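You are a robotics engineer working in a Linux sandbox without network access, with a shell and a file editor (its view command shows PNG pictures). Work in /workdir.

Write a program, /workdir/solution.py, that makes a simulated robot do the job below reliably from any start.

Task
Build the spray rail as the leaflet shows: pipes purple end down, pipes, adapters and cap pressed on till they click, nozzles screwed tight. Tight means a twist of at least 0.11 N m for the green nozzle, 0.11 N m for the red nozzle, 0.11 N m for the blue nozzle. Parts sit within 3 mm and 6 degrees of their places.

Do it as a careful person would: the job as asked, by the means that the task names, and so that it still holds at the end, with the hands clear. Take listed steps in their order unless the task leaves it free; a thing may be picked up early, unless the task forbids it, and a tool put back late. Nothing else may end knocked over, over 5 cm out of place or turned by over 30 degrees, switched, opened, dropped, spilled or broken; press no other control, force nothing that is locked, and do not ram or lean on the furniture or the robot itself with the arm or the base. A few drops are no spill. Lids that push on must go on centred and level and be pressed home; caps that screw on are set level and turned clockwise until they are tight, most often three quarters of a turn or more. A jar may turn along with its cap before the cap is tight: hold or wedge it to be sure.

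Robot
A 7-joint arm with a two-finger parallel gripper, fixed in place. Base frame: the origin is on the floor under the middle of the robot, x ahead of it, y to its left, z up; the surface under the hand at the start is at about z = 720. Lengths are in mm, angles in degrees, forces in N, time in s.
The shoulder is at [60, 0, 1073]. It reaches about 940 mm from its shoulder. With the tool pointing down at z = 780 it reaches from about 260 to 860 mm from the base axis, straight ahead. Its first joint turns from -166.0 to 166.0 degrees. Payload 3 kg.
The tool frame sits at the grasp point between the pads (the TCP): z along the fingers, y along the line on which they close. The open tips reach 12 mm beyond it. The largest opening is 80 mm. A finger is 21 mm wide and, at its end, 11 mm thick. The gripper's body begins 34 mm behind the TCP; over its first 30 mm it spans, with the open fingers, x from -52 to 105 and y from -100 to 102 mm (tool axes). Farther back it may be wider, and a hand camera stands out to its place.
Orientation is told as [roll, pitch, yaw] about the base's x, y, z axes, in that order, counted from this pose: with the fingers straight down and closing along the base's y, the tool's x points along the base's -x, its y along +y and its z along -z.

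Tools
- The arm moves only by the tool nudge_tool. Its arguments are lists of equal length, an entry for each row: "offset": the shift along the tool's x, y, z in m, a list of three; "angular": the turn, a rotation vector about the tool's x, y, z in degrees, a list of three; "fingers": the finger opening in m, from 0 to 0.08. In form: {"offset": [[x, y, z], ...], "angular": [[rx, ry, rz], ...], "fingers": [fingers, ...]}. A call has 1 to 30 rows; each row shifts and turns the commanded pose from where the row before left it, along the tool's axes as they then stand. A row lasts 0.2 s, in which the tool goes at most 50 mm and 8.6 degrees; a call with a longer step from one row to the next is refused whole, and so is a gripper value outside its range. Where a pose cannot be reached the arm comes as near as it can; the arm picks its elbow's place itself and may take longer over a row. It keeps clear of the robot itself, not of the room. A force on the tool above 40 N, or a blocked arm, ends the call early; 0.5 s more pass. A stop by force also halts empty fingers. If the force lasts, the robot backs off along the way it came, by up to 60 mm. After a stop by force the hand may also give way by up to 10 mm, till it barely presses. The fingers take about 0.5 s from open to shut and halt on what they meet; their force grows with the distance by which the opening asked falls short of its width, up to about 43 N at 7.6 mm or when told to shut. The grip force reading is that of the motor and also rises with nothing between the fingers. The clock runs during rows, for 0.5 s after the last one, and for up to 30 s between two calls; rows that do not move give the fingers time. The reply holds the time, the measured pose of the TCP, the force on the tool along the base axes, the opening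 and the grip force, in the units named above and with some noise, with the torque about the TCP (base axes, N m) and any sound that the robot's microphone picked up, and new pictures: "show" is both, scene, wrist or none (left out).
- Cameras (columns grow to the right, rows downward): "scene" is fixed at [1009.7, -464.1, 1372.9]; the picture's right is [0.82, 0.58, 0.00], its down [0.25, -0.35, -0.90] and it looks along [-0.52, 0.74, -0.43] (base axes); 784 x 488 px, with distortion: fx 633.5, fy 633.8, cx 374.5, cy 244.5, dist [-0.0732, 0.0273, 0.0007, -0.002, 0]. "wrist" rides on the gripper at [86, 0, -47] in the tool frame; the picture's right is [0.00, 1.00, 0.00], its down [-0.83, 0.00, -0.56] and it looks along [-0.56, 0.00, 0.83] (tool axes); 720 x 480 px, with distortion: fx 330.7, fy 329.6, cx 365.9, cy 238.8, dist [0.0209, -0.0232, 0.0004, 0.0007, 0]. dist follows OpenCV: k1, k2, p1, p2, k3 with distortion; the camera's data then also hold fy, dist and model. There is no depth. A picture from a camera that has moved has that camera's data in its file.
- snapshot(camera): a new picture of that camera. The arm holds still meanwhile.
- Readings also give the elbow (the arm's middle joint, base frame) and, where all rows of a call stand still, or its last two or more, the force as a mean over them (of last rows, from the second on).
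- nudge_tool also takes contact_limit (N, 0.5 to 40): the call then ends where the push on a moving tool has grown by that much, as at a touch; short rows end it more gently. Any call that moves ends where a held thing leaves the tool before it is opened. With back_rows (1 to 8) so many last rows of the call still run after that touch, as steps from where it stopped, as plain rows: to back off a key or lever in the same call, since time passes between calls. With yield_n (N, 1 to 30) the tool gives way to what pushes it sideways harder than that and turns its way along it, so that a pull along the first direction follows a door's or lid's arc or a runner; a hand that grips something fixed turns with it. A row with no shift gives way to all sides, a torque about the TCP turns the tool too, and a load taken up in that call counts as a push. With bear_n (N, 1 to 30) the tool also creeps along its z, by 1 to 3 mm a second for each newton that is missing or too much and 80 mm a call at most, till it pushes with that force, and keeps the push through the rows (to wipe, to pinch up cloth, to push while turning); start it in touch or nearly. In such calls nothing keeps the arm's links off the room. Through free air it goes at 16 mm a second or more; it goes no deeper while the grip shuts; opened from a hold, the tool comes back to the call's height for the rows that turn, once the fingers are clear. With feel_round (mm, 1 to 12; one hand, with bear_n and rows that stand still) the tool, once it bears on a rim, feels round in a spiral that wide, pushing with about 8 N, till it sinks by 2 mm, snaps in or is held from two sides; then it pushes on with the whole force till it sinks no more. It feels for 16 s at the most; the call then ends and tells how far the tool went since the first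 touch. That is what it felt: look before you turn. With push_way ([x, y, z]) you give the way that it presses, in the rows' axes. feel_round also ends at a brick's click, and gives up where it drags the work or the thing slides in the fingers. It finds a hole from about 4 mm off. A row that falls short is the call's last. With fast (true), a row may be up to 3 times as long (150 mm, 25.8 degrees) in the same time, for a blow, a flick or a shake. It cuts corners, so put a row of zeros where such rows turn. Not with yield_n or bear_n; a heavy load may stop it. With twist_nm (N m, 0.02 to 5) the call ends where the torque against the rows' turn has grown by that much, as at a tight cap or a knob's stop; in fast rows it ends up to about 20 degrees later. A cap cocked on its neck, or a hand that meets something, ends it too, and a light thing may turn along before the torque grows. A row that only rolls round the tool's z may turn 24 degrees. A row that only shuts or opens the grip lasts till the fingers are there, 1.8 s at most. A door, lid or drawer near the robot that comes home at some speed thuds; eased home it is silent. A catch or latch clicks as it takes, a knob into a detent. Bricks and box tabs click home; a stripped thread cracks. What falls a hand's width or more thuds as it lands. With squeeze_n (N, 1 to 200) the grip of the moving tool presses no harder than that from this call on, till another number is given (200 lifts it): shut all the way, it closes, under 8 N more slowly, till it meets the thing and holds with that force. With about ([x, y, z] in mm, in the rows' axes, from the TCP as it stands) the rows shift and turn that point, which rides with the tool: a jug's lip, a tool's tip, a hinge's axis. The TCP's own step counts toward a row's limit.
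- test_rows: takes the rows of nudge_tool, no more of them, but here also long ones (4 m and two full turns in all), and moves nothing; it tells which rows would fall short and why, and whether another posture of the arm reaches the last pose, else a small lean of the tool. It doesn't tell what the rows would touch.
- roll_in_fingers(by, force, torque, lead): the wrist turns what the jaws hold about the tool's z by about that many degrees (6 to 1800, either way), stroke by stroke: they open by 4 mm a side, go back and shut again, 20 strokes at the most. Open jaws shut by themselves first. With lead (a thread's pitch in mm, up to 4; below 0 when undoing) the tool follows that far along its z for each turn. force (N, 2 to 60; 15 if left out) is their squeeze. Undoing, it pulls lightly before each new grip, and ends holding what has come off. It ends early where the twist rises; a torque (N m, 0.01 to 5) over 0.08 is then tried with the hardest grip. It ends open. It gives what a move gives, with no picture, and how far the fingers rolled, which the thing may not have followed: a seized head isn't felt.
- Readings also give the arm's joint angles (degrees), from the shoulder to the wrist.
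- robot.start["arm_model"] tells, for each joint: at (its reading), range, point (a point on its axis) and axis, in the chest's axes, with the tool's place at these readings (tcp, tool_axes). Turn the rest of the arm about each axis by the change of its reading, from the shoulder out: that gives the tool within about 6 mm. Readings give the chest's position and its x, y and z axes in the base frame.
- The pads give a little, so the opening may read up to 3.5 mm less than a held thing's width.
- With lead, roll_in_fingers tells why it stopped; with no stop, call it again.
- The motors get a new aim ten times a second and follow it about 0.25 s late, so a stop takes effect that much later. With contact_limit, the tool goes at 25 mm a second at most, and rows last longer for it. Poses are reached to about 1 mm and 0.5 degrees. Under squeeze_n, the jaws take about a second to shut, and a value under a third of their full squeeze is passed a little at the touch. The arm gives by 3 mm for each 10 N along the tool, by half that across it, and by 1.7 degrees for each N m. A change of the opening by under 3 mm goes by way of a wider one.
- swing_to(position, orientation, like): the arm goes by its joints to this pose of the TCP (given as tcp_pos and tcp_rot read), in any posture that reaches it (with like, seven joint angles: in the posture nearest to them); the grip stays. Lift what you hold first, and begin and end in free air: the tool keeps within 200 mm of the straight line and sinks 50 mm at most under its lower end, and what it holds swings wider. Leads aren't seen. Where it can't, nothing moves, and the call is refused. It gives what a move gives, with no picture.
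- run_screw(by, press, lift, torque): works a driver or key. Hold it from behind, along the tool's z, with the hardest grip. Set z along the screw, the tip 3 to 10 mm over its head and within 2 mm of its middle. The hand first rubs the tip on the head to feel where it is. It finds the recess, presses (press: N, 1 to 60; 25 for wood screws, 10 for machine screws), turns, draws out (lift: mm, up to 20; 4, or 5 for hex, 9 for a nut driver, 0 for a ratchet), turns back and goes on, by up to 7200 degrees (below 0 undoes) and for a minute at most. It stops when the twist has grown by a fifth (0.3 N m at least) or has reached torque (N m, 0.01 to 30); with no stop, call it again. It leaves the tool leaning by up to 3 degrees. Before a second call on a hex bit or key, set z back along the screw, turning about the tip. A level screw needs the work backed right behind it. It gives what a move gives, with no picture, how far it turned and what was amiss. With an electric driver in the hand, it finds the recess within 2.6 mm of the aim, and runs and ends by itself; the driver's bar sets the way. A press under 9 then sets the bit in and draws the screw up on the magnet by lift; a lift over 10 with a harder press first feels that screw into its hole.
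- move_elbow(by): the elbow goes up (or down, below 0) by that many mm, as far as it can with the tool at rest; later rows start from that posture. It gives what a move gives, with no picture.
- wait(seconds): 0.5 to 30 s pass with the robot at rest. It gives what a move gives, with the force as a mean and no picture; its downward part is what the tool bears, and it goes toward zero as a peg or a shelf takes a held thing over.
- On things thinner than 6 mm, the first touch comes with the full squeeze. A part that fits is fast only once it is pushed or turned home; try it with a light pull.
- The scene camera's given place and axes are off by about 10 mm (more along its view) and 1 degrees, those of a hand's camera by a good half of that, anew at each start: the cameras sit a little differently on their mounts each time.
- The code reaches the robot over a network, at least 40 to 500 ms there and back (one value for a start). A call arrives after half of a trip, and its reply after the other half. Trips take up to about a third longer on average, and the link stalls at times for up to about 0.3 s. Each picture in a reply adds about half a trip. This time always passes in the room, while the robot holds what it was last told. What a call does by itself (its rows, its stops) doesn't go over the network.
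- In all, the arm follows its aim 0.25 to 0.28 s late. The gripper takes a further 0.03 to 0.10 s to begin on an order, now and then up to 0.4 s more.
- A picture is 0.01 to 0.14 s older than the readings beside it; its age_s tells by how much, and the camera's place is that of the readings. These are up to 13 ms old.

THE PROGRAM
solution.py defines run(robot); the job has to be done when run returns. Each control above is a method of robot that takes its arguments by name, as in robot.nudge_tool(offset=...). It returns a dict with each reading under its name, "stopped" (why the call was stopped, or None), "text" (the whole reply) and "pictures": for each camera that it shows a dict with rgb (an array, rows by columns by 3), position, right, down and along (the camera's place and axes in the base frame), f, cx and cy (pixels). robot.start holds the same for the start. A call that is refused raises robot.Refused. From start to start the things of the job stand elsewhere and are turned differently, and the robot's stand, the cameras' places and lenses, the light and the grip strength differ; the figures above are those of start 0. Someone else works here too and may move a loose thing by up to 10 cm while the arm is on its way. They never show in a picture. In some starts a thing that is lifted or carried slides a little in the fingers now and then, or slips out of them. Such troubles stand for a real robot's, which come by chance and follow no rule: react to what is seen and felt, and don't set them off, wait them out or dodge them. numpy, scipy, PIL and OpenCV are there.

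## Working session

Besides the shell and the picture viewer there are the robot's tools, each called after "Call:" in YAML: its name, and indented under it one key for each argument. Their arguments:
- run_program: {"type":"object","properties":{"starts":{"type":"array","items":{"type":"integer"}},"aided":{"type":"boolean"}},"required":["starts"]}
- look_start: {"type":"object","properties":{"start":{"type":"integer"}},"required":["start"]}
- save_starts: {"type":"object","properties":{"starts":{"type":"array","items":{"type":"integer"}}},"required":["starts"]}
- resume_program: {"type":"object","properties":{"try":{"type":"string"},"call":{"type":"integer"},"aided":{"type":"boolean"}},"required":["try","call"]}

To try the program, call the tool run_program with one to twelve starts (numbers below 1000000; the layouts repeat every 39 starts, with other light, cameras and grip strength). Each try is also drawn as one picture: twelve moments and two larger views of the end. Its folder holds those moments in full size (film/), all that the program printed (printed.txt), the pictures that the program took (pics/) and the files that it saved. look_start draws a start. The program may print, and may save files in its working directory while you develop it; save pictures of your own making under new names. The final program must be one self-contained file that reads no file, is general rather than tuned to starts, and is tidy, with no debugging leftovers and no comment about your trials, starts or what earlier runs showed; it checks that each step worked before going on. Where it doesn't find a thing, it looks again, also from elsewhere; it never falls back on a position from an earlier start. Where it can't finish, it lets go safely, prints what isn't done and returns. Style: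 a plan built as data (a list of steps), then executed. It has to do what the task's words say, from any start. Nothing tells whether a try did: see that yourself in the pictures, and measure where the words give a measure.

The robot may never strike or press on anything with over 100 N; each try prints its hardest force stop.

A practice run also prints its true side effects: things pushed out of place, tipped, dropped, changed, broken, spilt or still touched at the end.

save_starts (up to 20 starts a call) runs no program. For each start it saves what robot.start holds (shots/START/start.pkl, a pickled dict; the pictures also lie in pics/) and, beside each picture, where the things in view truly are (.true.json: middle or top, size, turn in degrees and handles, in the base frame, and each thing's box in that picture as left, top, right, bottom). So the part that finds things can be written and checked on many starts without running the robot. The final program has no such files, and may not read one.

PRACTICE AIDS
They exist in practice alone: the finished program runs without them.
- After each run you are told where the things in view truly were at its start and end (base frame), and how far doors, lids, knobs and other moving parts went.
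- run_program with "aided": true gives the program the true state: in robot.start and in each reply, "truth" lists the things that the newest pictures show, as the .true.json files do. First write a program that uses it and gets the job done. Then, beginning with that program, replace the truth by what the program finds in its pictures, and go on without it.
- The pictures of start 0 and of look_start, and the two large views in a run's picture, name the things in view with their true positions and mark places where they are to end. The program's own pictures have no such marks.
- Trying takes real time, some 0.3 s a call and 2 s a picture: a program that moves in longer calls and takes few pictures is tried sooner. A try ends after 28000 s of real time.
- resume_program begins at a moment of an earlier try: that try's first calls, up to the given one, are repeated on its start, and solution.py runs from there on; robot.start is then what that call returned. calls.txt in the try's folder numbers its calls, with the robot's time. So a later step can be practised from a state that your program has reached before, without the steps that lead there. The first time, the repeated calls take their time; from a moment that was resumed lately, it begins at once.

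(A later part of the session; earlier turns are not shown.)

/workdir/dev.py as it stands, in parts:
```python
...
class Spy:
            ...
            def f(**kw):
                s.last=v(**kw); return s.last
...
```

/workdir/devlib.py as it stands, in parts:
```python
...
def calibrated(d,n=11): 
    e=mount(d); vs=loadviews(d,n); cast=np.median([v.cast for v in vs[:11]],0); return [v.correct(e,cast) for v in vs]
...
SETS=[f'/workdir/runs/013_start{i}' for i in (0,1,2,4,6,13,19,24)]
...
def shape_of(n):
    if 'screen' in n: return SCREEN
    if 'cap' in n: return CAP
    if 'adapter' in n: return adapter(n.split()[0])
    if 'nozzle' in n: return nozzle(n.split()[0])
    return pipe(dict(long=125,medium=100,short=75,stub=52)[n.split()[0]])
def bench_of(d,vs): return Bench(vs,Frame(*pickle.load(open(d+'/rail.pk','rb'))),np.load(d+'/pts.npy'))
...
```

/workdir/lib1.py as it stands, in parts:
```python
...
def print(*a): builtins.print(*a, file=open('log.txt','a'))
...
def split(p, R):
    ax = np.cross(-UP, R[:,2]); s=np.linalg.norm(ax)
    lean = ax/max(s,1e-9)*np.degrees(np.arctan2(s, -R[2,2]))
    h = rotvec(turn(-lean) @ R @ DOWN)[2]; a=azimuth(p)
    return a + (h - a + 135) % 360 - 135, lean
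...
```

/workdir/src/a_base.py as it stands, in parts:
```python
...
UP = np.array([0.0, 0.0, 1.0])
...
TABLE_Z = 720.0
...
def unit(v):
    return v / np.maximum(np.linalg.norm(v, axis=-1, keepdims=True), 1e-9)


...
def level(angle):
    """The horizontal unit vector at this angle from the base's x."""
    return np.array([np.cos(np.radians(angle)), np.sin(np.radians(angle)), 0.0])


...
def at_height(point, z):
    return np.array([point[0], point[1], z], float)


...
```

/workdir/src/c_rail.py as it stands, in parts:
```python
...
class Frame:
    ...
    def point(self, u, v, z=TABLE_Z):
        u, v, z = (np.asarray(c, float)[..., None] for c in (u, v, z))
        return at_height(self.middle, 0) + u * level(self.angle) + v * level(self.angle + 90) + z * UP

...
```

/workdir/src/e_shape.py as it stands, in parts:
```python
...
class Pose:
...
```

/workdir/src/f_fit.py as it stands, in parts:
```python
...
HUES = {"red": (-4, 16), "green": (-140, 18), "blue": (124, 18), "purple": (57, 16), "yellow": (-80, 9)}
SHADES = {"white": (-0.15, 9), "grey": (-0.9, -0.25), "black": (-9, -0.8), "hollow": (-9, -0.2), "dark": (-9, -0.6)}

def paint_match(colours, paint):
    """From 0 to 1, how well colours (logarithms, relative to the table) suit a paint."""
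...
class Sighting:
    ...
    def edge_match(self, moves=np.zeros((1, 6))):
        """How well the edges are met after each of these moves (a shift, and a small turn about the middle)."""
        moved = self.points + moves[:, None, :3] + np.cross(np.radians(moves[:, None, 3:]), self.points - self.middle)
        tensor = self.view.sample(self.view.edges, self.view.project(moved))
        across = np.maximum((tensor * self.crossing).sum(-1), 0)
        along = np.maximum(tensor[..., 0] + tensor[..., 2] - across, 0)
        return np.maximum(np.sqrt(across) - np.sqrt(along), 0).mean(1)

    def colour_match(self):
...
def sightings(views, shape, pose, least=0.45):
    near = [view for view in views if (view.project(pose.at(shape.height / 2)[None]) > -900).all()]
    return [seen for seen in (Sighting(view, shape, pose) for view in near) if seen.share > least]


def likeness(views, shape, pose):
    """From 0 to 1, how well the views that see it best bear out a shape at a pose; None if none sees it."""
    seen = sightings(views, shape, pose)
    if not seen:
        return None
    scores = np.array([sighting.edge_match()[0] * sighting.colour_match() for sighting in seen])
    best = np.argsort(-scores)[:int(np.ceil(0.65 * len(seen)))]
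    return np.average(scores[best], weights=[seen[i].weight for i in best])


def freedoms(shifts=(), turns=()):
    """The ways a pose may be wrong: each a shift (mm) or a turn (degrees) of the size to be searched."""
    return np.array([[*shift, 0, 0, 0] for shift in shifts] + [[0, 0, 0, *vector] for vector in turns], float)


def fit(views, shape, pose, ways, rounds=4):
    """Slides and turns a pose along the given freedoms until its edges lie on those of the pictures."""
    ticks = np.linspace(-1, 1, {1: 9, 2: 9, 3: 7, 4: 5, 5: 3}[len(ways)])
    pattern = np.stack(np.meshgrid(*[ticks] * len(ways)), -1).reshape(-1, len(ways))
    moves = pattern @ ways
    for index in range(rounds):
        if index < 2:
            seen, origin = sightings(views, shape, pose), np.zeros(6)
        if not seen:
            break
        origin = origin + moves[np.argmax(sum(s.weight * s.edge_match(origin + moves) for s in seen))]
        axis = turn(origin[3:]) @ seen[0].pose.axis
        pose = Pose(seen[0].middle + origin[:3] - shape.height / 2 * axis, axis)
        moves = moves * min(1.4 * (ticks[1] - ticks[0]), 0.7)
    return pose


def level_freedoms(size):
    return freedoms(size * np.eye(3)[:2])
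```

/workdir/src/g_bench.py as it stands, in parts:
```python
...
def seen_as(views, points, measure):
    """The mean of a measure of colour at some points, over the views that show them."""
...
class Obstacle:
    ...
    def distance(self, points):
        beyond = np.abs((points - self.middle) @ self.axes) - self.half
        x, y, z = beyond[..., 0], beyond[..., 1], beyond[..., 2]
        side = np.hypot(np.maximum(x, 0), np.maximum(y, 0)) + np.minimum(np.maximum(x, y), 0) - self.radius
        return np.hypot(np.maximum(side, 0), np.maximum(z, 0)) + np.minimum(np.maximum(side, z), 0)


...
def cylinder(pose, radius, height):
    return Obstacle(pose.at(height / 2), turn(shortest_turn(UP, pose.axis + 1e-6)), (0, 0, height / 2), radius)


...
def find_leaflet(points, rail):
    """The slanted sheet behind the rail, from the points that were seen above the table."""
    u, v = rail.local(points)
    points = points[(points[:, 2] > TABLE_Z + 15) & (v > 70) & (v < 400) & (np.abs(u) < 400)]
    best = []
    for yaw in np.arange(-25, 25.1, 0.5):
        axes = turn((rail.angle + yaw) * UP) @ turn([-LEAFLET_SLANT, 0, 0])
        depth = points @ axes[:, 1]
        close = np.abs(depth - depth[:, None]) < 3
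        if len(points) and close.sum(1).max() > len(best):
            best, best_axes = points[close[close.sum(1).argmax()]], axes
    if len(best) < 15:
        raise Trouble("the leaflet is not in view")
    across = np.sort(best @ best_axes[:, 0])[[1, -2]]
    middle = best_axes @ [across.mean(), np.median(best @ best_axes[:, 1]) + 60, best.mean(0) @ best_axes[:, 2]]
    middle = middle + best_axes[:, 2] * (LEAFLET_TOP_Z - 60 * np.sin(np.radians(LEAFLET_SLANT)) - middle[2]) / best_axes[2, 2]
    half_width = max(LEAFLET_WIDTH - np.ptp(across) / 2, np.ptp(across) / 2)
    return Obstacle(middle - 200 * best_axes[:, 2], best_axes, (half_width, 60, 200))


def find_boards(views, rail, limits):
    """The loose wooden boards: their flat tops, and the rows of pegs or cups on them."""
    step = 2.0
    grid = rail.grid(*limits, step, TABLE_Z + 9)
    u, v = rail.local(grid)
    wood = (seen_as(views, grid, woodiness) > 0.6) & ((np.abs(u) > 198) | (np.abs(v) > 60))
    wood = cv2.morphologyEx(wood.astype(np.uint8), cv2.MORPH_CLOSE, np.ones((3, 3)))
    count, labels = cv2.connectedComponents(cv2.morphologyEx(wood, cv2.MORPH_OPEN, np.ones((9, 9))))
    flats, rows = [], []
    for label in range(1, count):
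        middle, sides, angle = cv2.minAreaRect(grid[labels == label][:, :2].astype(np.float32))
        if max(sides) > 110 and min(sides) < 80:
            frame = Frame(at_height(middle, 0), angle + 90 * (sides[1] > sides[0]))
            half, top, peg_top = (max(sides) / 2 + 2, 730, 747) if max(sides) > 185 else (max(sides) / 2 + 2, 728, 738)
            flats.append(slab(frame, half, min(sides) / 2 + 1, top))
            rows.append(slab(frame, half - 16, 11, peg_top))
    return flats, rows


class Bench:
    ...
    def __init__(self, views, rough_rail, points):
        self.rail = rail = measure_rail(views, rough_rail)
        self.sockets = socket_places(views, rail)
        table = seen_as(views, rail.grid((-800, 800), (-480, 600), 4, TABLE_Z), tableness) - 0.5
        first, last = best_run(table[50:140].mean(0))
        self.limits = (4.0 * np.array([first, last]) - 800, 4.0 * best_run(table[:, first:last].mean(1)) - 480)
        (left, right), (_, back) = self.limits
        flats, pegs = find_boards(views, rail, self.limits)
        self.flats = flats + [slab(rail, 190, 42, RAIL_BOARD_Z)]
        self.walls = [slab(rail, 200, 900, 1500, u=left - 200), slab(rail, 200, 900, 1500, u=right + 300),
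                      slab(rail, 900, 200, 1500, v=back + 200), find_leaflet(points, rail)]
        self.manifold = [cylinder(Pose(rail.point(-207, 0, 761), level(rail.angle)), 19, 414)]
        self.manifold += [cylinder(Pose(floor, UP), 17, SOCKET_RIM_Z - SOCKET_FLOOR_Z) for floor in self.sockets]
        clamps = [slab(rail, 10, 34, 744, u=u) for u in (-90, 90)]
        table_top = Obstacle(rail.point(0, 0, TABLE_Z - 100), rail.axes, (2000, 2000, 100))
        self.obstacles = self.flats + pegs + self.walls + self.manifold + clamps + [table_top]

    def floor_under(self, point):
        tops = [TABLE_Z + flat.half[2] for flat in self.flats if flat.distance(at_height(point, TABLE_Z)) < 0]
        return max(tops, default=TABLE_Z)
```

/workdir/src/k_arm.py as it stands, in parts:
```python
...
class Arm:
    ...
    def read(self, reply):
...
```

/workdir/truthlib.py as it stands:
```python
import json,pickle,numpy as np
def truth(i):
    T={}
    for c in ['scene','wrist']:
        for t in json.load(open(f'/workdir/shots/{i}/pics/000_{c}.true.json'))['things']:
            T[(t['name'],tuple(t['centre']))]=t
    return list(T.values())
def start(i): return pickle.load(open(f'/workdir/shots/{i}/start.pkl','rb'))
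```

View /workdir/v/m.png

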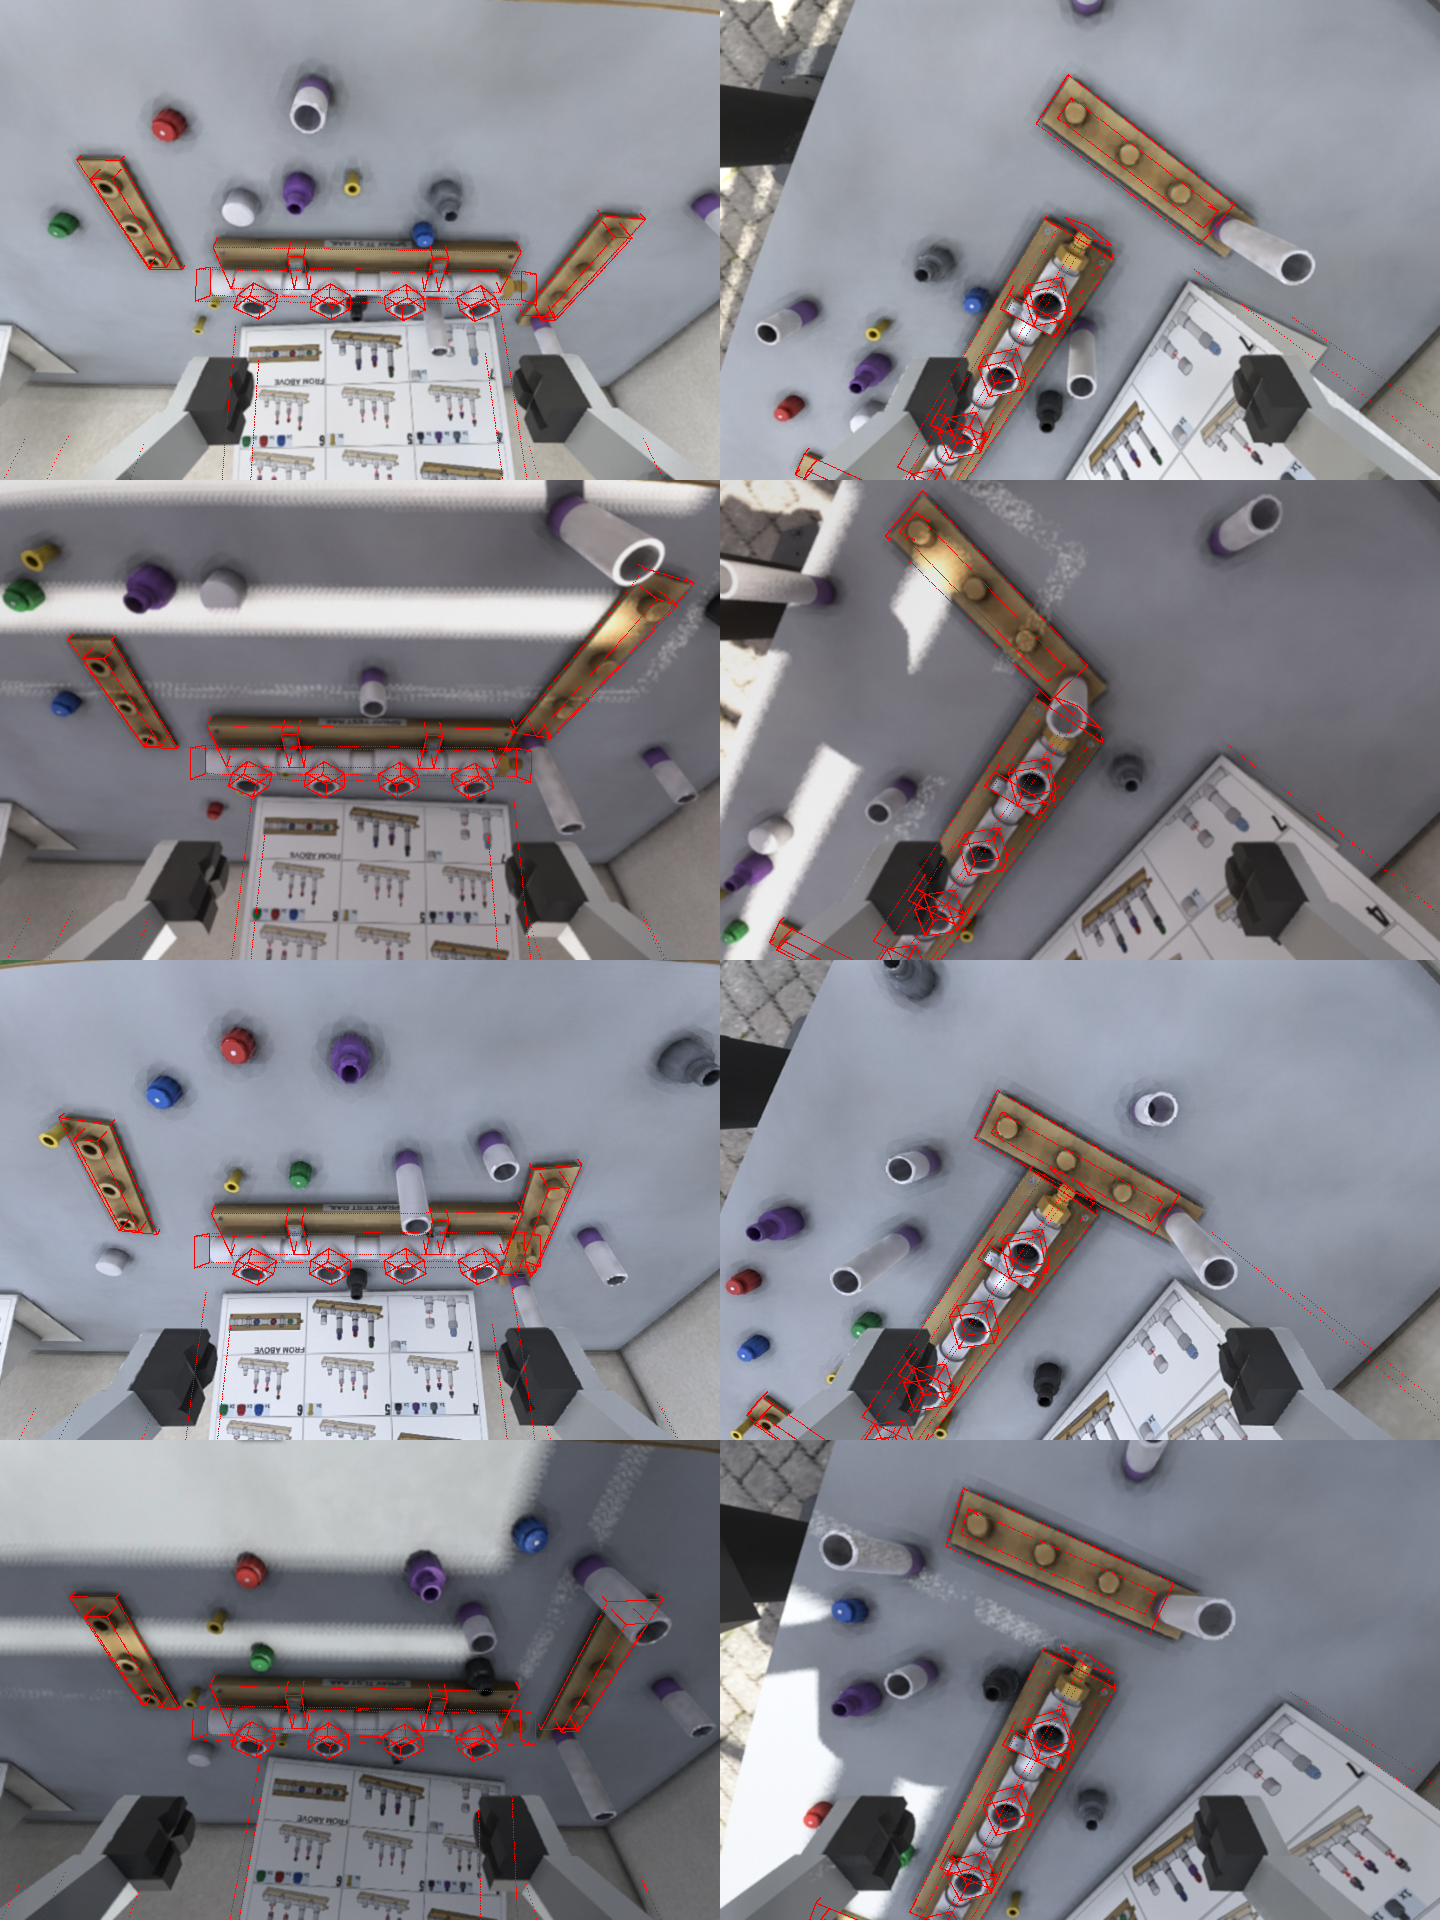

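```bash
cd /workdir; python - <<'E'
s=open('src/g_bench.py').read()
s=s.replace("np.sort(best @ best_axes[:, 0])[[1, -2]]","np.sort(best @ best_axes[:, 0])[[0, -1]]")
s=s.replace("woodiness) > 0.6) &","woodiness) > 0.5) &").replace("np.ones((9, 9))))","np.ones((4, 4))))")
s=s.replace('''        self.manifold = [cylinder(Pose(rail.point(-207, 0, 761), level(rail.angle)), 19, 414)]
''','''        downstream = unit(self.sockets[3] - self.sockets[0])
        self.manifold = [cylinder(Pose(at_height(self.sockets[0] - 72 * downstream, 761), downstream), 19, 388)]
''')
open('src/g_bench.py','w').write(s)
E
cat > src/h_parts.py <<'E'
# ---------------------------------------------------------------- finding the parts

@dataclass(eq=False)
class Part:
    name: str
    shape: Shape
    paint: str
    pose: Pose = None
    fitted: bool = False

    def obstacle(self):
        return cylinder(self.pose, self.shape.radius + 0.5, self.shape.height)


PAINTED_HEIGHT = 12.0
SURE, LIKELY = 0.3, 0.17


def spots(views, bench, paint, z, count):
    """Where the views agree on a patch of this paint at this height, the clearest first."""
    step = 2.5
    grid = bench.rail.grid(*bench.limits, step, z)
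    share = seen_as(views, grid, lambda colours: patch_match(colours, paint)).astype(np.float32)
    contrast = cv2.GaussianBlur(share, (0, 0), 4 / step) - 0.6 * cv2.GaussianBlur(share, (0, 0), 20 / step)
    peaks = (contrast == cv2.dilate(contrast, np.ones((9, 9)))) & (contrast > 0.08)
    places = grid[peaks][np.argsort(-contrast[peaks])]
    clear = np.min([thing.distance(places) for thing in bench.walls + bench.manifold], 0) > 3
    return places[clear & (bench.manifold[0].distance(at_height(places.T, 761).T if 0 else places * [1, 1, 0] + 761 * UP) > 3)][:count]


def patch_match(colours, paint):
    return paint_match(colours - 0.3 * (paint == "white"), paint)


def rest_freedoms(pose, size):
    """How a part that stands or lies on a level floor can be out of place."""
    if abs(pose.axis[2]) > 0.9:
        return level_freedoms(size)
    return freedoms(size * np.eye(3)[:2], [1.5 * size * UP])


def guesses(views, bench, part, posture):
    """Rough poses for a part that stands (1), lies (0) or stands on its head (-1)."""
    shape = part.shape
    rise = {1: PAINTED_HEIGHT, 0: shape.radius, -1: shape.height - PAINTED_HEIGHT}[posture]
    axes = [posture * UP] if posture else [level(angle) for angle in range(0, 360, 15)]
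    for spot in spots(views, bench, part.paint, TABLE_Z + rise + 2, 10):
        anchor = at_height(spot, bench.floor_under(spot) + rise)
        yield [Pose(anchor - PAINTED_HEIGHT * axis, axis) for axis in axes]
E
cat > t.py <<'E'
from devlib import *
PARTS=lambda:[Part(n,shape_of(n),p) for n,p in [('long riser','purple'),('medium riser','purple'),('short riser','purple'),('stub pipe','purple'),('purple adapter','purple'),('black adapter','black'),('grey adapter','grey'),('red nozzle','red'),('green nozzle','green'),('blue nozzle','blue'),('yellow screen','yellow'),('flush cap','white')]]
for k,d in enumerate(SETS):
    vs=calibrated(d); b=bench_of(d,vs); T=truth0(int(d.split('start')[-1])); print(d,[np.round(f.half) for f in b.flats]); t0=time.time()
    for p in PARTS():
        out=[]
        for j,g in enumerate(guesses(vs,b,p,1)):
            q=fit(vs,p.shape,g[0],level_freedoms(7),3); s=likeness(vs,p.shape,q) or 0
            near=min(T,key=lambda t:np.linalg.norm(q.foot[:2]-t['centre'][:2])); dist=np.linalg.norm(q.foot[:2]-near['centre'][:2])
            out.append((s,j,near['name']==p.name and dist<2,near['name'][:8] if dist<25 else '-'))
        out.sort(reverse=True)
        print('  %-15s'%p.name,'true:',' '.join('%.2f(#%d)'%o[:2] for o in out if o[2]),'  false:',' '.join('%.2f %s'%(o[0],o[3]) for o in [o for o in out if not o[2]][:2]))
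    print('  t',time.time()-t0)
E
python t.py
```

```text
/workdir/runs/013_start0 [array([86., 24.,  8.]), array([121.,  28.,  10.]), array([190.,  42.,  18.])]
  long riser      true: 0.51(#2)   false: 0.30 short ri 0.18 stub pip
  medium riser    true:    false: 0.30 short ri 0.28 medium r
  short riser     true: 0.52(#0)   false: 0.19 long ris 0.15 stub pip
  stub pipe       true: 0.37(#3)   false: 0.18 short ri 0.15 long ris
  purple adapter  true: 0.40(#1)   false: 0.09 stub pip 0.04 long ris
  black adapter   true: 0.44(#0)   false: 0.13 grey ada 0.08 -
  grey adapter    true: 0.32(#4) 0.32(#7)   false: 0.06 - 0.04 -
  red nozzle      true: 0.50(#0)   false: 0.26 - 0.17 -
  green nozzle    true: 0.47(#0)   false: 0.01 - 0.01 -
  blue nozzle     true: 0.48(#0)   false: 0.15 - 0.14 -
  yellow screen   true: 0.57(#0) 0.47(#1) 0.45(#2)   false: 0.03 - 0.03 -
  flush cap       true: 0.44(#1)   false: 0.17 - 0.14 -
  t 11.45991587638855
/workdir/runs/013_start1 [array([124.,  27.,  10.]), array([85., 23.,  8.]), array([190.,  42.,  18.])]
  long riser      true: 0.44(#2)   false: 0.24 medium r 0.22 short ri
  medium riser    true: 0.41(#3)   false: 0.22 stub pip 0.19 long ris
  short riser     true: 0.37(#0)   false: 0.27 stub pip 0.22 medium r
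  stub pipe       true: 0.54(#4)   false: 0.15 short ri 0.13 medium r
  purple adapter  true: 0.39(#1)   false: 0.04 stub pip 0.03 short ri
  black adapter   true: 0.44(#0)   false: 0.08 - 0.06 -
  grey adapter    true: 0.30(#5)   false: 0.05 - 0.04 -
  red nozzle      true: 0.46(#1)   false: 0.08 - 0.01 long ris
  green nozzle    true: 0.41(#0)   false: 0.05 - 0.01 -
  blue nozzle     true: 0.48(#0)   false: 0.14 blue tap 0.14 blue tap
  yellow screen   true: 0.52(#0) 0.47(#1) 0.40(#2)   false: 0.05 screen b 0.02 -
  flush cap       true: 0.42(#6)   false: 0.19 - 0.16 -
  t 9.978468894958496
/workdir/runs/013_start2 [array([122.,  28.,  10.]), array([85., 23.,  8.]), array([190.,  42.,  18.])]
  long riser      true: 0.45(#4)   false: 0.26 stub pip 0.20 medium r
  medium riser    true:    false: 0.35 medium r 0.23 long ris
  short riser     true:    false: 0.22 stub pip 0.18 long ris
  stub pipe       true: 0.42(#3)   false: 0.12 long ris 0.12 medium r
  purple adapter  true: 0.37(#2)   false: 0.03 stub pip 0.03 -
  black adapter   true: 0.44(#0)   false: 0.05 grey ada 0.02 -
  grey adapter    true: 0.33(#5)   false: 0.08 - 0.04 -
  red nozzle      true: 0.51(#0)   false: 0.25 - 0.11 -
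  green nozzle    true: 0.43(#0)   false: 0.01 -
  blue nozzle     true: 0.47(#0)   false: 0.13 - 0.06 -
  yellow screen   true: 0.51(#0) 0.48(#1) 0.47(#2)   false: 0.02 - 0.02 -
  flush cap       true: 0.46(#1)   false: 0.20 short ri 0.19 -
  t 10.594096422195435
/workdir/runs/013_start4 [array([87., 28.,  8.]), array([122.,  26.,  10.]), array([190.,  42.,  18.])]
  long riser      true: 0.52(#2)   false: 0.31 short ri 0.29 medium r
  medium riser    true: 0.43(#4)   false: 0.28 short ri 0.24 long ris
  short riser     true: 0.51(#1)   false: 0.24 medium r 0.21 stub pip
  stub pipe       true: 0.43(#6) 0.40(#3)   false: 0.21 short ri 0.19 medium r
  purple adapter  true: 0.40(#0)   false: 0.12 stub pip 0.10 stub pip
  black adapter   true: 0.46(#0)   false: 0.02 - 0.02 -
  grey adapter    true: 0.31(#2) 0.25(#5)   false: 0.04 - 0.03 -
  red nozzle      true: 0.48(#1)   false: 0.11 - 0.01 long ris
  green nozzle    true: 0.48(#0)   false: 0.02 -
  blue nozzle     true: 0.47(#0)   false: 0.14 - 0.11 -
  yellow screen   true: 0.51(#0) 0.46(#1) 0.38(#2)   false: 0.04 - 0.02 -
  flush cap       true:    false: 0.35 flush ca 0.19 -
  t 11.046748161315918
/workdir/runs/013_start6 [array([122.,  28.,  10.]), array([85., 25.,  8.]), array([190.,  42.,  18.])]
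  long riser      true: 0.54(#1)   false: 0.17 stub pip 0.16 medium r
  medium riser    true:    false: 0.32 long ris 0.28 medium r
  short riser     true:    false: 0.25 short ri 0.22 long ris
  stub pipe       true: 0.52(#3)   false: 0.17 long ris 0.09 purple a
  purple adapter  true: 0.42(#0)   false: 0.03 stub pip 0.02 long ris
  black adapter   true: 0.35(#0)   false: 0.08 - 0.04 -
  grey adapter    true:    false: 0.07 - 0.04 -
  red nozzle      true: 0.50(#1)   false: 0.03 - 0.01 -
  green nozzle    true: 0.49(#0)   false: 0.01 - 0.01 -
  blue nozzle     true: 0.49(#3)   false: 0.14 - 0.14 -
  yellow screen   true: 0.52(#1) 0.47(#2) 0.37(#0)   false: 0.04 - 0.03 -
  flush cap       true: 0.43(#1)   false: 0.15 - 0.15 -
  t 11.320192337036133
/workdir/runs/013_start13 [array([85., 24.,  8.]), array([122.,  27.,  10.]), array([190.,  42.,  18.])]
  long riser      true: 0.46(#3)   false: 0.38 stub pip 0.29 medium r
  medium riser    true: 0.51(#4)   false: 0.25 stub pip 0.20 long ris
  short riser     true:    false: 0.29 stub pip 0.28 medium r
  stub pipe       true: 0.52(#2)   false: 0.23 medium r 0.16 long ris
  purple adapter  true: 0.38(#1)   false: 0.10 stub pip 0.02 short ri
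  black adapter   true: 0.40(#0)   false: 0.04 grey ada 0.03 grey ada
  grey adapter    true:    false: 0.16 grey ada 0.07 -
  red nozzle      true: 0.49(#0)   false: 0.23 - 0.10 -
  green nozzle    true: 0.47(#0)   false: 0.01 -
  blue nozzle     true: 0.46(#0)   false: 0.16 - 0.14 -
  yellow screen   true: 0.49(#1) 0.49(#0) 0.49(#2)   false: 0.03 - 0.03 -
  flush cap       true: 0.43(#2)   false: 0.18 short ri 0.17 -
  t 9.817255735397339
/workdir/runs/013_start19 [array([85., 25.,  8.]), array([122.,  27.,  10.]), array([190.,  42.,  18.])]
  long riser      true: 0.50(#1)   false: 0.41 short ri 0.19 medium r
  medium riser    true: 0.32(#3)   false: 0.44 short ri 0.29 long ris
  short riser     true: 0.50(#2)   false: 0.25 long ris 0.14 medium r
  stub pipe       true: 0.45(#4)   false: 0.17 long ris 0.17 short ri
  purple adapter  true: 0.37(#0)   false: 0.06 stub pip 0.03 short ri
  black adapter   true: 0.42(#0)   false: 0.14 grey ada 0.08 -
  grey adapter    true:    false: 0.06 - 0.04 -
  red nozzle      true: 0.48(#1)   false: 0.15 - 0.10 -
  green nozzle    true: 0.47(#0)   false: 0.05 - 0.01 -
  blue nozzle     true: 0.48(#0)   false: 0.15 - 0.14 -
  yellow screen   true: 0.51(#0) 0.50(#1) 0.49(#2)   false: 0.02 - 0.02 -
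  flush cap       true: 0.41(#2)   false: 0.17 - 0.17 -
  t 11.564509868621826
/workdir/runs/013_start24 [array([122.,  27.,  10.]), array([86., 25.,  8.]), array([190.,  42.,  18.])]
  long riser      true: 0.51(#2)   false: 0.38 short ri 0.20 stub pip
  medium riser    true:    false: 0.41 short ri 0.28 medium r
  short riser     true: 0.45(#0)   false: 0.23 stub pip 0.19 long ris
  stub pipe       true: 0.53(#4)   false: 0.17 long ris 0.14 short ri
  purple adapter  true: 0.38(#1)   false: 0.09 stub pip 0.03 long ris
  black adapter   true: 0.30(#0)   false: 0.07 - 0.05 grey ada
  grey adapter    true:    false: 0.08 - 0.08 -
  red nozzle      true: 0.49(#0)   false: 0.01 long ris 0.01 long ris
  green nozzle    true: 0.46(#0)   false: 0.01 - 0.01 -
  blue nozzle     true: 0.45(#0)   false: 0.15 blue tap 0.14 blue tap
  yellow screen   true: 0.50(#0) 0.50(#1) 0.48(#2)   false: 0.05 screen b 0.03 -
  flush cap       true: 0.41(#4)   false: 0.16 - 0.16 -
  t 10.449843168258667
```

```bash
cd /workdir; python - <<'E'
s=open('src/f_fit.py').read()
a=s.index('def likeness('); b=s.index('def freedoms(')
s=s[:a]+'''def likeness(views, shape, pose):
    """From 0 to 1, how well the views that show most of it bear out a shape at a pose."""
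    seen = sightings(views, shape, pose)
    if not seen:
        return 0.0
    most = max(sighting.share for sighting in seen)
    seen = [sighting for sighting in seen if sighting.share > most - 0.08]
    scores = np.array([sighting.edge_match()[0] * sighting.colour_match() for sighting in seen])
    best = np.argsort(-scores)[:int(np.ceil(0.65 * len(seen)))]
    return most * np.average(scores[best], weights=[seen[i].weight for i in best])


'''+s[b:]
s=s.replace("{1: 9, 2: 9, 3: 7, 4: 5, 5: 3}","{1: 17, 2: 17, 3: 7, 4: 5, 5: 3}").replace('"grey": (-0.9, -0.25)','"grey": (-0.9, 0.0)')
s=s.replace('''    ticks = np.linspace(-1, 1, {1: 17, 2: 17, 3: 7, 4: 5, 5: 3}[len(ways)])
    pattern = np.stack(np.meshgrid(*[ticks] * len(ways)), -1).reshape(-1, len(ways))
    moves = pattern @ ways
    for index in range(rounds):
        if index < 2:
''','''    for index in range(rounds):
        count = {1: 17, 2: 17, 3: 7, 4: 5}.get(len(ways), 3) if index == 0 else 5 if len(ways) < 4 else 3
        moves = np.stack(np.meshgrid(*[np.linspace(-1, 1, count)] * len(ways)), -1).reshape(-1, len(ways)) @ ways
        ways = ways * min(2.2 / (count - 1), 0.7)
        if index < 2:
''').replace('''        moves = moves * min(1.4 * (ticks[1] - ticks[0]), 0.7)
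''','')
open('src/f_fit.py','w').write(s)
s=open('src/h_parts.py').read()
a=s.index('def spots('); b=s.index('def rest_freedoms(')
s=s[:a]+'''def spots(views, bench, paint, z):
    """Where the views agree on a patch of this paint at this height, the clearest first."""
    step = 2.5
    grid = bench.rail.grid(*bench.limits, step, z)
    stricter = {"white": -0.3, "grey": 0.25, "dark": 0.3}.get(paint, 0)
    share = seen_as(views, grid, lambda colours: paint_match(colours + stricter, paint)).astype(np.float32)
    contrast = cv2.GaussianBlur(share, (0, 0), 4 / step) - 0.6 * cv2.GaussianBlur(share, (0, 0), 20 / step)
    peaks = (contrast == cv2.dilate(contrast, np.ones((9, 9)))) & (contrast > 0.08)
    places = grid[peaks][np.argsort(-contrast[peaks])]
    free = np.min([thing.distance(places * [1, 1, 0] + 761 * UP) for thing in bench.walls + bench.manifold], 0) > 3
    return places[free][:10]


'''+s[b:]
a=s.index('def guesses(')
s=s[:a]+'''def guesses(views, bench, part, posture):
    """Sets of rough poses for a part that stands (1), lies (0) or stands on its head (-1)."""
    shape = part.shape
    marks = [(PAINTED_HEIGHT, part.paint)] + [(shape.height, "dark")] * (shape.kind == "adapter" and posture == 1)
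    axes = [posture * UP] if posture else [level(angle) for angle in range(0, 360, 15)]
    for height, paint in marks:
        rise = {1: height, 0: shape.radius, -1: shape.height - height}[posture]
        for spot in spots(views, bench, paint, TABLE_Z + rise + 2):
            anchor = at_height(spot, bench.floor_under(spot) + rise)
            yield [Pose(anchor - height * axis, axis) for axis in axes]
'''
open('src/h_parts.py','w').write(s)
E
sed -i 's/level_freedoms(7),3/level_freedoms(10),3/; s/for o in out if o\[2\]),/for o in out if o[2]),/' t.py; python t.py | grep -v nozzle
```

```text
/workdir/runs/013_start0 [array([86., 23.,  8.]), array([121.,  28.,  10.]), array([190.,  42.,  18.])]
  long riser      true: 0.52(#2)   false: 0.26 short ri 0.17 medium r
  medium riser    true: 0.45(#4)   false: 0.23 short ri 0.16 long ris
  short riser     true: 0.45(#0)   false: 0.17 stub pip 0.13 medium r
  stub pipe       true: 0.48(#3)   false: 0.14 long ris 0.11 short ri
  purple adapter  true: 0.40(#8) 0.40(#1)   false: 0.08 stub pip 0.08 stub pip
  black adapter   true: 0.43(#11) 0.43(#0)   false: 0.13 grey ada 0.13 grey ada
  grey adapter    true: 0.33(#13) 0.33(#5) 0.32(#6)   false: 0.15 black ad 0.13 -
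  yellow screen   true: 0.57(#0) 0.47(#1) 0.44(#2)   false: 0.03 - 0.03 -
  flush cap       true: 0.43(#1)   false: 0.17 - 0.15 -
  t 23.870179653167725
/workdir/runs/013_start1 [array([124.,  27.,  10.]), array([86., 23.,  8.]), array([190.,  42.,  18.])]
  long riser      true: 0.47(#2)   false: 0.22 short ri 0.21 medium r
  medium riser    true: 0.42(#3)   false: 0.26 short ri 0.22 stub pip
  short riser     true: 0.51(#0)   false: 0.26 stub pip 0.16 medium r
  stub pipe       true: 0.54(#4)   false: 0.18 short ri 0.12 medium r
  purple adapter  true: 0.39(#1) 0.39(#8)   false: 0.06 black ad 0.05 stub pip
  black adapter   true: 0.45(#0) 0.45(#10)   false: 0.18 grey ada 0.07 -
  grey adapter    true: 0.34(#5) 0.34(#12)   false: 0.21 black ad 0.21 black ad
  yellow screen   true: 0.53(#0) 0.46(#1) 0.40(#2)   false: 0.05 screen b 0.02 -
  flush cap       true: 0.42(#6)   false: 0.18 - 0.17 -
  t 17.300572395324707
/workdir/runs/013_start2 [array([122.,  28.,  10.]), array([86., 23.,  8.]), array([190.,  42.,  18.])]
  long riser      true: 0.45(#4)   false: 0.24 medium r 0.17 stub pip
  medium riser    true: 0.50(#1)   false: 0.21 long ris 0.16 stub pip
  short riser     true:    false: 0.21 stub pip 0.17 long ris
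  stub pipe       true: 0.52(#3)   false: 0.12 long ris 0.11 medium r
  purple adapter  true: 0.37(#2) 0.37(#9)   false: 0.11 stub pip 0.10 stub pip
  black adapter   true: 0.45(#11) 0.44(#0)   false: 0.18 grey ada 0.07 grey ada
  grey adapter    true: 0.35(#6) 0.35(#13)   false: 0.16 black ad 0.10 -
  yellow screen   true: 0.52(#0) 0.48(#1) 0.44(#2)   false: 0.02 - 0.02 -
  flush cap       true: 0.46(#1)   false: 0.20 short ri 0.14 -
  t 18.405049085617065
/workdir/runs/013_start4 [array([87., 28.,  8.]), array([122.,  27.,  10.]), array([190.,  42.,  18.])]
  long riser      true: 0.53(#2)   false: 0.31 medium r 0.21 short ri
  medium riser    true: 0.59(#4)   false: 0.26 short ri 0.23 long ris
  short riser     true: 0.51(#1)   false: 0.30 medium r 0.20 stub pip
  stub pipe       true: 0.55(#6) 0.54(#3)   false: 0.24 medium r 0.21 short ri
  purple adapter  true: 0.40(#9) 0.40(#0)   false: 0.12 stub pip 0.12 stub pip
  black adapter   true: 0.45(#0) 0.45(#11)   false: 0.17 grey ada 0.14 black ad
  grey adapter    true: 0.33(#3) 0.33(#13)   false: 0.21 grey ada 0.15 black ad
  yellow screen   true: 0.49(#0) 0.45(#1) 0.37(#2)   false: 0.04 - 0.02 -
  flush cap       true: 0.43(#1)   false: 0.19 - 0.17 -
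  t 19.873838424682617
/workdir/runs/013_start6 [array([122.,  28.,  10.]), array([86., 25.,  8.]), array([190.,  42.,  18.])]
  long riser      true: 0.56(#1)   false: 0.24 medium r 0.18 short ri
  medium riser    true: 0.50(#2)   false: 0.26 long ris 0.21 short ri
  short riser     true: 0.50(#4)   false: 0.21 long ris 0.16 stub pip
  stub pipe       true: 0.52(#3)   false: 0.17 long ris 0.14 short ri
  purple adapter  true: 0.42(#0) 0.42(#9)   false: 0.08 stub pip 0.05 black ad
  black adapter   true: 0.34(#0) 0.34(#11)   false: 0.08 grey ada 0.08 -
  grey adapter    true: 0.29(#13)   false: 0.26 black ad 0.12 -
  yellow screen   true: 0.52(#1) 0.46(#2) 0.36(#0)   false: 0.04 - 0.03 -
  flush cap       true: 0.45(#1)   false: 0.16 - 0.15 -
  t 18.361138105392456
/workdir/runs/013_start13 [array([86., 24.,  8.]), array([121.,  27.,  10.]), array([190.,  42.,  18.])]
  long riser      true: 0.45(#3)   false: 0.29 medium r 0.22 stub pip
  medium riser    true: 0.58(#4)   false: 0.16 long ris 0.14 stub pip
  short riser     true:    false: 0.30 medium r 0.17 stub pip
  stub pipe       true: 0.53(#2)   false: 0.24 medium r 0.11 long ris
  purple adapter  true: 0.39(#1) 0.38(#7)   false: 0.14 stub pip 0.13 stub pip
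  black adapter   true: 0.41(#11) 0.41(#0)   false: 0.12 grey ada 0.05 purple a
  grey adapter    true: 0.34(#13)   false: 0.17 black ad 0.11 stub pip
  yellow screen   true: 0.49(#1) 0.49(#0) 0.42(#2)   false: 0.02 - 0.02 -
  flush cap       true: 0.43(#1)   false: 0.19 - 0.18 short ri
  t 15.962372303009033
/workdir/runs/013_start19 [array([86., 24.,  8.]), array([122.,  27.,  10.]), array([190.,  42.,  18.])]
  long riser      true: 0.52(#1)   false: 0.26 short ri 0.25 medium r
  medium riser    true: 0.55(#3)   false: 0.18 short ri 0.17 long ris
  short riser     true: 0.49(#2)   false: 0.19 medium r 0.16 stub pip
  stub pipe       true: 0.46(#4)   false: 0.14 short ri 0.13 long ris
  purple adapter  true: 0.38(#0) 0.37(#9)   false: 0.08 stub pip 0.06 black ad
  black adapter   true: 0.42(#0) 0.42(#11)   false: 0.14 grey ada 0.14 grey ada
  grey adapter    true: 0.29(#13)   false: 0.15 black ad 0.12 -
  yellow screen   true: 0.51(#0) 0.50(#2) 0.48(#1)   false: 0.02 - 0.02 -
  flush cap       true: 0.42(#2)   false: 0.17 - 0.17 -
  t 18.335033416748047
/workdir/runs/013_start24 [array([121.,  27.,  10.]), array([86., 25.,  8.]), array([190.,  42.,  18.])]
  long riser      true: 0.45(#2)   false: 0.26 short ri 0.21 medium r
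  medium riser    true: 0.49(#3)   false: 0.21 short ri 0.19 long ris
  short riser     true: 0.40(#0)   false: 0.25 stub pip 0.19 long ris
  stub pipe       true: 0.52(#4)   false: 0.16 short ri 0.14 long ris
  purple adapter  true: 0.38(#1) 0.38(#8)   false: 0.09 stub pip 0.09 stub pip
  black adapter   true: 0.35(#11) 0.33(#0)   false: 0.16 grey ada 0.08 -
  grey adapter    true: 0.31(#12) 0.31(#8)   false: 0.18 black ad 0.16 -
  yellow screen   true: 0.50(#0) 0.50(#1) 0.48(#2)   false: 0.04 screen b 0.03 -
  flush cap       true: 0.42(#4)   false: 0.16 - 0.16 -
  t 16.820430755615234
```

```bash
cd /workdir; for r in 009 011 012; do echo == $r; sed -n '/^def run/,$p' runs/${r}_start0/solution.py; done; grep -n "def fine" -A14 lib1.py; tail -60 runs/012_start0/log.txt | cut -c1-200; head -50 runs/012_start0/printed.txt | cut -c1-220
```

```text
== 009
def run(robot):
    a = Arm(robot); a.g=0
    R=attitude(180)
    a.go(P(S[1],905),R); a.fine(P(S[1]+[0,.3],897),R,step=4)
    a.go(a.p-[0,0,25],step=2,contact_limit=3); a.still(5,bear_n=5); a.snap()
    for k in range(10):
        r=a.take(robot.roll_in_fingers(by=180,force=20,torque=.16,lead=1.5),'roll'); print(r['joint angles'])
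        t=a.snap(); print([ (q['centre'],q['yaw'],q['tilt']) for q in t['truth'] if 'red' in q['name'] or 'purple' in q['name']])
        if 'tight' in r['text'] or 'twist' in r['text']: break
== 011
def run(robot):
    a = Arm(robot); a.g=0
    a.still(8,bear_n=2); tr(a)
    for k in range(4):
        a.rows([[0,0,0]]*2,[[0,0,2]]*2,'turn'); mz(a); tr(a)
    a.rows([[0,0,0]]*4,[[0,0,-2]]*4,'back')
    for k in range(5):
        a.rows([[0,0,-.75]]*2+[[0,0,0]]*3,[[0,0,0]]*5,'pull')
    tr(a); a.still(12,bear_n=20); a.grip(55); tr(a)
== 012
def run(robot):
    a = Arm(robot); a.g=40
    a.fine(P(S[1]+[0,.3],881),attitude(0))
    a.grip(0,1)
    for f,n in ((5,4),(15,5),(28,8)):
        a.still(6,bear_n=f)
        for k in range(n):
            a.rows([[0,0,0]]*3,[[0,0,2]]*3,'turn',bear_n=f); mz(a,3); tr(a)
    a.still(8,bear_n=3); a.grip(40); tr(a)
    a.grip(0,1); a.still(5,bear_n=15)
    for k in range(8):
        a.rows([[0,0,0]]*2,[[0,0,-2]]*2,'back',bear_n=15); tr(a)
    a.still(8,bear_n=3);a.grip(40)
42:    def fine(s,p,R,**kw):
43-        s.go(p,R,tail=2,**kw)
44-        for i in range(3):
45-            if np.linalg.norm(s.p-p)<.4 and np.linalg.norm(rotvec(s.R.T@R))<.25: break
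46-            s.go(p,R,tail=2)
47-    def grip(s,g,n=1,**kw):
48-        s.g=g; return s.rows([[0,0,0]]*n,[[0,0,0]]*n,'grip',**kw)
49-    def still(s,n,**kw): return s.rows([[0,0,0]]*n,[[0,0,0]]*n,'still',**kw)
50-    def wait(s,t=.5): return s.take(s.r.wait(seconds=t),'wait')
51-    def snap(s, cam='wrist', name=None):
52-        r = {**s.last, **s.r.snapshot(camera=cam)}; s.n += 1
53-        pickle.dump(r, open(name or f'snap{s.n:02d}.pkl', 'wb')); print('snap',s.n)
54-        return r
t369.0 turn {'bear_n': 28} [416.8, 595.2, 878.8] [0.1, 0.4, -65.6] F [-4.4, -6.2, 25.8] M [-0.06, 0.18, 0.18] gap 23.4 42.6 
   Mz 0.097 sd 0.021
snap 11
      [('sho', [417.0, 594.0, 816.0], 144.0, 0), ('pur', [417.0, 594.0, 856.0], 70.0, 0), ('red', [417.0, 594.0, 878.0], 120.0, 0)]
t374.6 turn {'bear_n': 28} [416.9, 595.2, 878.7] [0.1, 0.3, -71.7] F [-3.8, -5.3, 27.7] M [-0.1, 0.14, 0.15] gap 23.4 43.1 
   Mz 0.090 sd 0.014
snap 12
      [('sho', [417.0, 594.0, 816.0], 144.0, 0), ('pur', [417.0, 594.0, 856.0], 65.0, 0), ('red', [417.0, 594.0, 878.0], 114.0, 0)]
t380.3 turn {'bear_n': 28} [417.0, 595.2, 878.7] [0.1, 0.5, -77.6] F [-4.9, -6.3, 28.6] M [-0.02, 0.16, 0.15] gap 23.4 43.0 
   Mz 0.073 sd 0.012
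snap 13
      [('sho', [417.0, 594.0, 816.0], 144.0, 0), ('pur', [417.0, 594.0, 856.0], 61.0, 0), ('red', [417.0, 594.0, 878.0], 109.0, 0)]
t385.8 turn {'bear_n': 28} [417.1, 595.2, 878.7] [0.1, 0.5, -83.5] F [-3.4, -3.1, 28.5] M [-0.05, 0.08, 0.24] gap 23.7 43.2 
   Mz 0.077 sd 0.029
snap 14
      [('sho', [417.0, 594.0, 816.0], 144.0, 0), ('pur', [417.0, 594.0, 856.0], 56.0, 0), ('red', [417.0, 594.0, 878.0], 103.0, 0)]
t391.4 turn {'bear_n': 28} [417.1, 595.1, 878.7] [0.1, 0.4, -89.5] F [-1.7, -2.6, 27.2] M [0.01, 0.09, 0.17] gap 23.7 42.2 
   Mz 0.053 sd 0.017
snap 15
      [('sho', [417.0, 594.0, 816.0], 144.0, 0), ('pur', [417.0, 594.0, 856.0], 51.0, 0), ('red', [417.0, 594.0, 878.0], 97.0, 0)]
t397.1 turn {'bear_n': 28} [417.1, 595.0, 878.7] [0.0, 0.4, -94.3] F [0.8, -0.6, 28.6] M [0.03, 0.08, 0.13] gap 23.7 42.5 ['out of reach, approached as far as the arm can: row 3 (row 3: joint 7 at its
   Mz 0.043 sd 0.037
snap 16
      [('sho', [417.0, 594.0, 816.0], 144.0, 0), ('pur', [417.0, 594.0, 856.0], 47.0, 0), ('red', [417.0, 594.0, 878.0], 93.0, 0)]
t402.3 turn {'bear_n': 28} [417.1, 594.9, 878.7] [0.1, 0.5, -94.5] F [-0.5, 0.4, 27.6] M [0.03, 0.07, 0.03] gap 23.7 43.0 ['out of reach, approached as far as the arm can: row 1 (row 1: joint 7 at its
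   Mz 0.013 sd 0.024
snap 17
      [('sho', [417.0, 594.0, 816.0], 144.0, 0), ('pur', [417.0, 594.0, 856.0], 47.0, 0), ('red', [417.0, 594.0, 878.0], 93.0, 0)]
t409.0 still {'bear_n': 3} [417.0, 594.9, 878.8] [0.1, 0.3, -94.6] F [5.0, 4.5, 1.9] M [0.13, -0.11, 0.01] gap 23.7 42.4 ['mean force: [4.26, 4.12, 5.37]']
t410.6 grip  [417.0, 594.9, 878.8] [0.1, 0.3, -94.6] F [0.0, -0.1, -1.0] M [0.02, 0.01, -0.06] gap 39.6 0.0 ['mean force: [0.24, 0.01, 0.12]']
snap 18
      [('sho', [417.0, 594.0, 816.0], 144.0, 0), ('pur', [417.0, 594.0, 856.0], 47.0, 0), ('red', [417.0, 594.0, 878.0], 93.0, 0)]
t412.2 grip  [417.0, 594.9, 878.8] [0.1, 0.3, -94.6] F [-1.5, -0.2, 0.1] M [-0.03, 0.03, 0.01] gap 23.7 42.3 ['mean force: [0.09, -0.22, -0.1]']
t413.1 still {'bear_n': 15} [417.0, 594.9, 878.9] [0.1, 0.3, -94.6] F [-0.5, -0.1, 0.1] M [0.01, -0.01, -0.02] gap 23.7 42.4 ['out of reach, approached as far as the arm can: row 1 (row 1: joint 7 at 
t414.3 back {'bear_n': 15} [417.1, 595.0, 878.8] [0.0, 0.3, -90.7] F [-2.3, -4.3, 18.1] M [-0.14, 0.06, -0.11] gap 23.7 43.3 
snap 19
      [('sho', [417.0, 594.0, 816.0], 145.0, 0), ('pur', [417.0, 594.0, 856.0], 50.0, 0), ('red', [417.0, 594.0, 878.0], 97.0, 0)]
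t415.9 back {'bear_n': 15} [417.0, 595.0, 878.8] [0.0, 0.1, -86.9] F [-0.9, 0.0, 15.6] M [0.0, 0.05, -0.16] gap 23.7 43.4 
snap 20
      [('sho', [417.0, 594.0, 816.0], 145.0, 0), ('pur', [417.0, 594.0, 856.0], 54.0, 0), ('red', [417.0, 594.0, 878.0], 101.0, 0)]
t417.6 back {'bear_n': 15} [417.1, 595.0, 878.8] [0.0, 0.2, -83.0] F [-2.8, -2.4, 15.8] M [-0.08, 0.09, -0.1] gap 23.7 43.1 
snap 21
      [('sho', [417.0, 594.0, 816.0], 145.0, 0), ('pur', [417.0, 594.0, 856.0], 57.0, 0), ('red', [417.0, 594.0, 878.0], 105.0, 0)]
t419.1 back {'bear_n': 15} [417.0, 595.0, 878.8] [0.0, 0.2, -79.0] F [-2.4, -2.4, 15.2] M [-0.08, 0.1, -0.14] gap 23.7 42.7 
snap 22
      [('sho', [417.0, 594.0, 816.0], 145.0, 0), ('pur', [417.0, 594.0, 856.0], 60.0, 0), ('red', [417.0, 594.0, 878.0], 109.0, 0)]
t420.7 back {'bear_n': 15} [416.8, 595.1, 878.8] [0.1, 0.0, -74.7] F [-3.2, -2.4, 14.9] M [-0.05, 0.14, -0.1] gap 23.7 43.0 
snap 23
      [('sho', [417.0, 594.0, 816.0], 145.0, 0), ('pur', [417.0, 594.0, 856.0], 63.0, 0), ('red', [417.0, 594.0, 878.0], 113.0, 0)]
t422.3 back {'bear_n': 15} [416.8, 595.0, 878.8] [0.0, 0.2, -71.0] F [-2.5, -2.8, 14.5] M [-0.12, 0.16, -0.13] gap 23.7 43.0 
snap 24
      [('sho', [417.0, 594.0, 816.0], 145.0, 0), ('pur', [417.0, 594.0, 856.0], 66.0, 0), ('red', [417.0, 594.0, 878.0], 117.0, 0)]
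t423.8 back {'bear_n': 15} [416.7, 595.1, 878.8] [0.0, 0.0, -66.8] F [-2.0, -3.2, 15.0] M [-0.1, 0.19, -0.14] gap 23.7 43.2 
snap 25
      [('sho', [417.0, 594.0, 816.0], 145.0, 0), ('pur', [417.0, 594.0, 856.0], 68.0, 0), ('red', [417.0, 594.0, 878.0], 121.0, 0)]
t425.4 back {'bear_n': 15} [416.7, 595.0, 878.8] [0.0, 0.2, -62.6] F [-2.7, -3.3, 15.8] M [-0.09, 0.11, -0.09] gap 23.7 42.8 
snap 26
      [('sho', [417.0, 594.0, 816.0], 145.0, 0), ('pur', [417.0, 594.0, 856.0], 68.0, 0), ('red', [417.0, 594.0, 878.0], 125.0, 0)]
t428.2 still {'bear_n': 3} [416.6, 594.9, 878.8] [0.0, 0.2, -62.4] F [0.4, -0.5, 2.4] M [0.01, -0.01, -0.02] gap 23.7 42.9 ['mean force: [-0.32, -0.92, 4.07]']
t429.4 grip  [416.6, 594.9, 878.0] [0.0, 0.2, -62.4] F [-0.2, -0.7, -0.4] M [0.03, -0.02, 0.0] gap 39.7 0.0 ['mean force: [0.09, -0.2, 0.5]']
```

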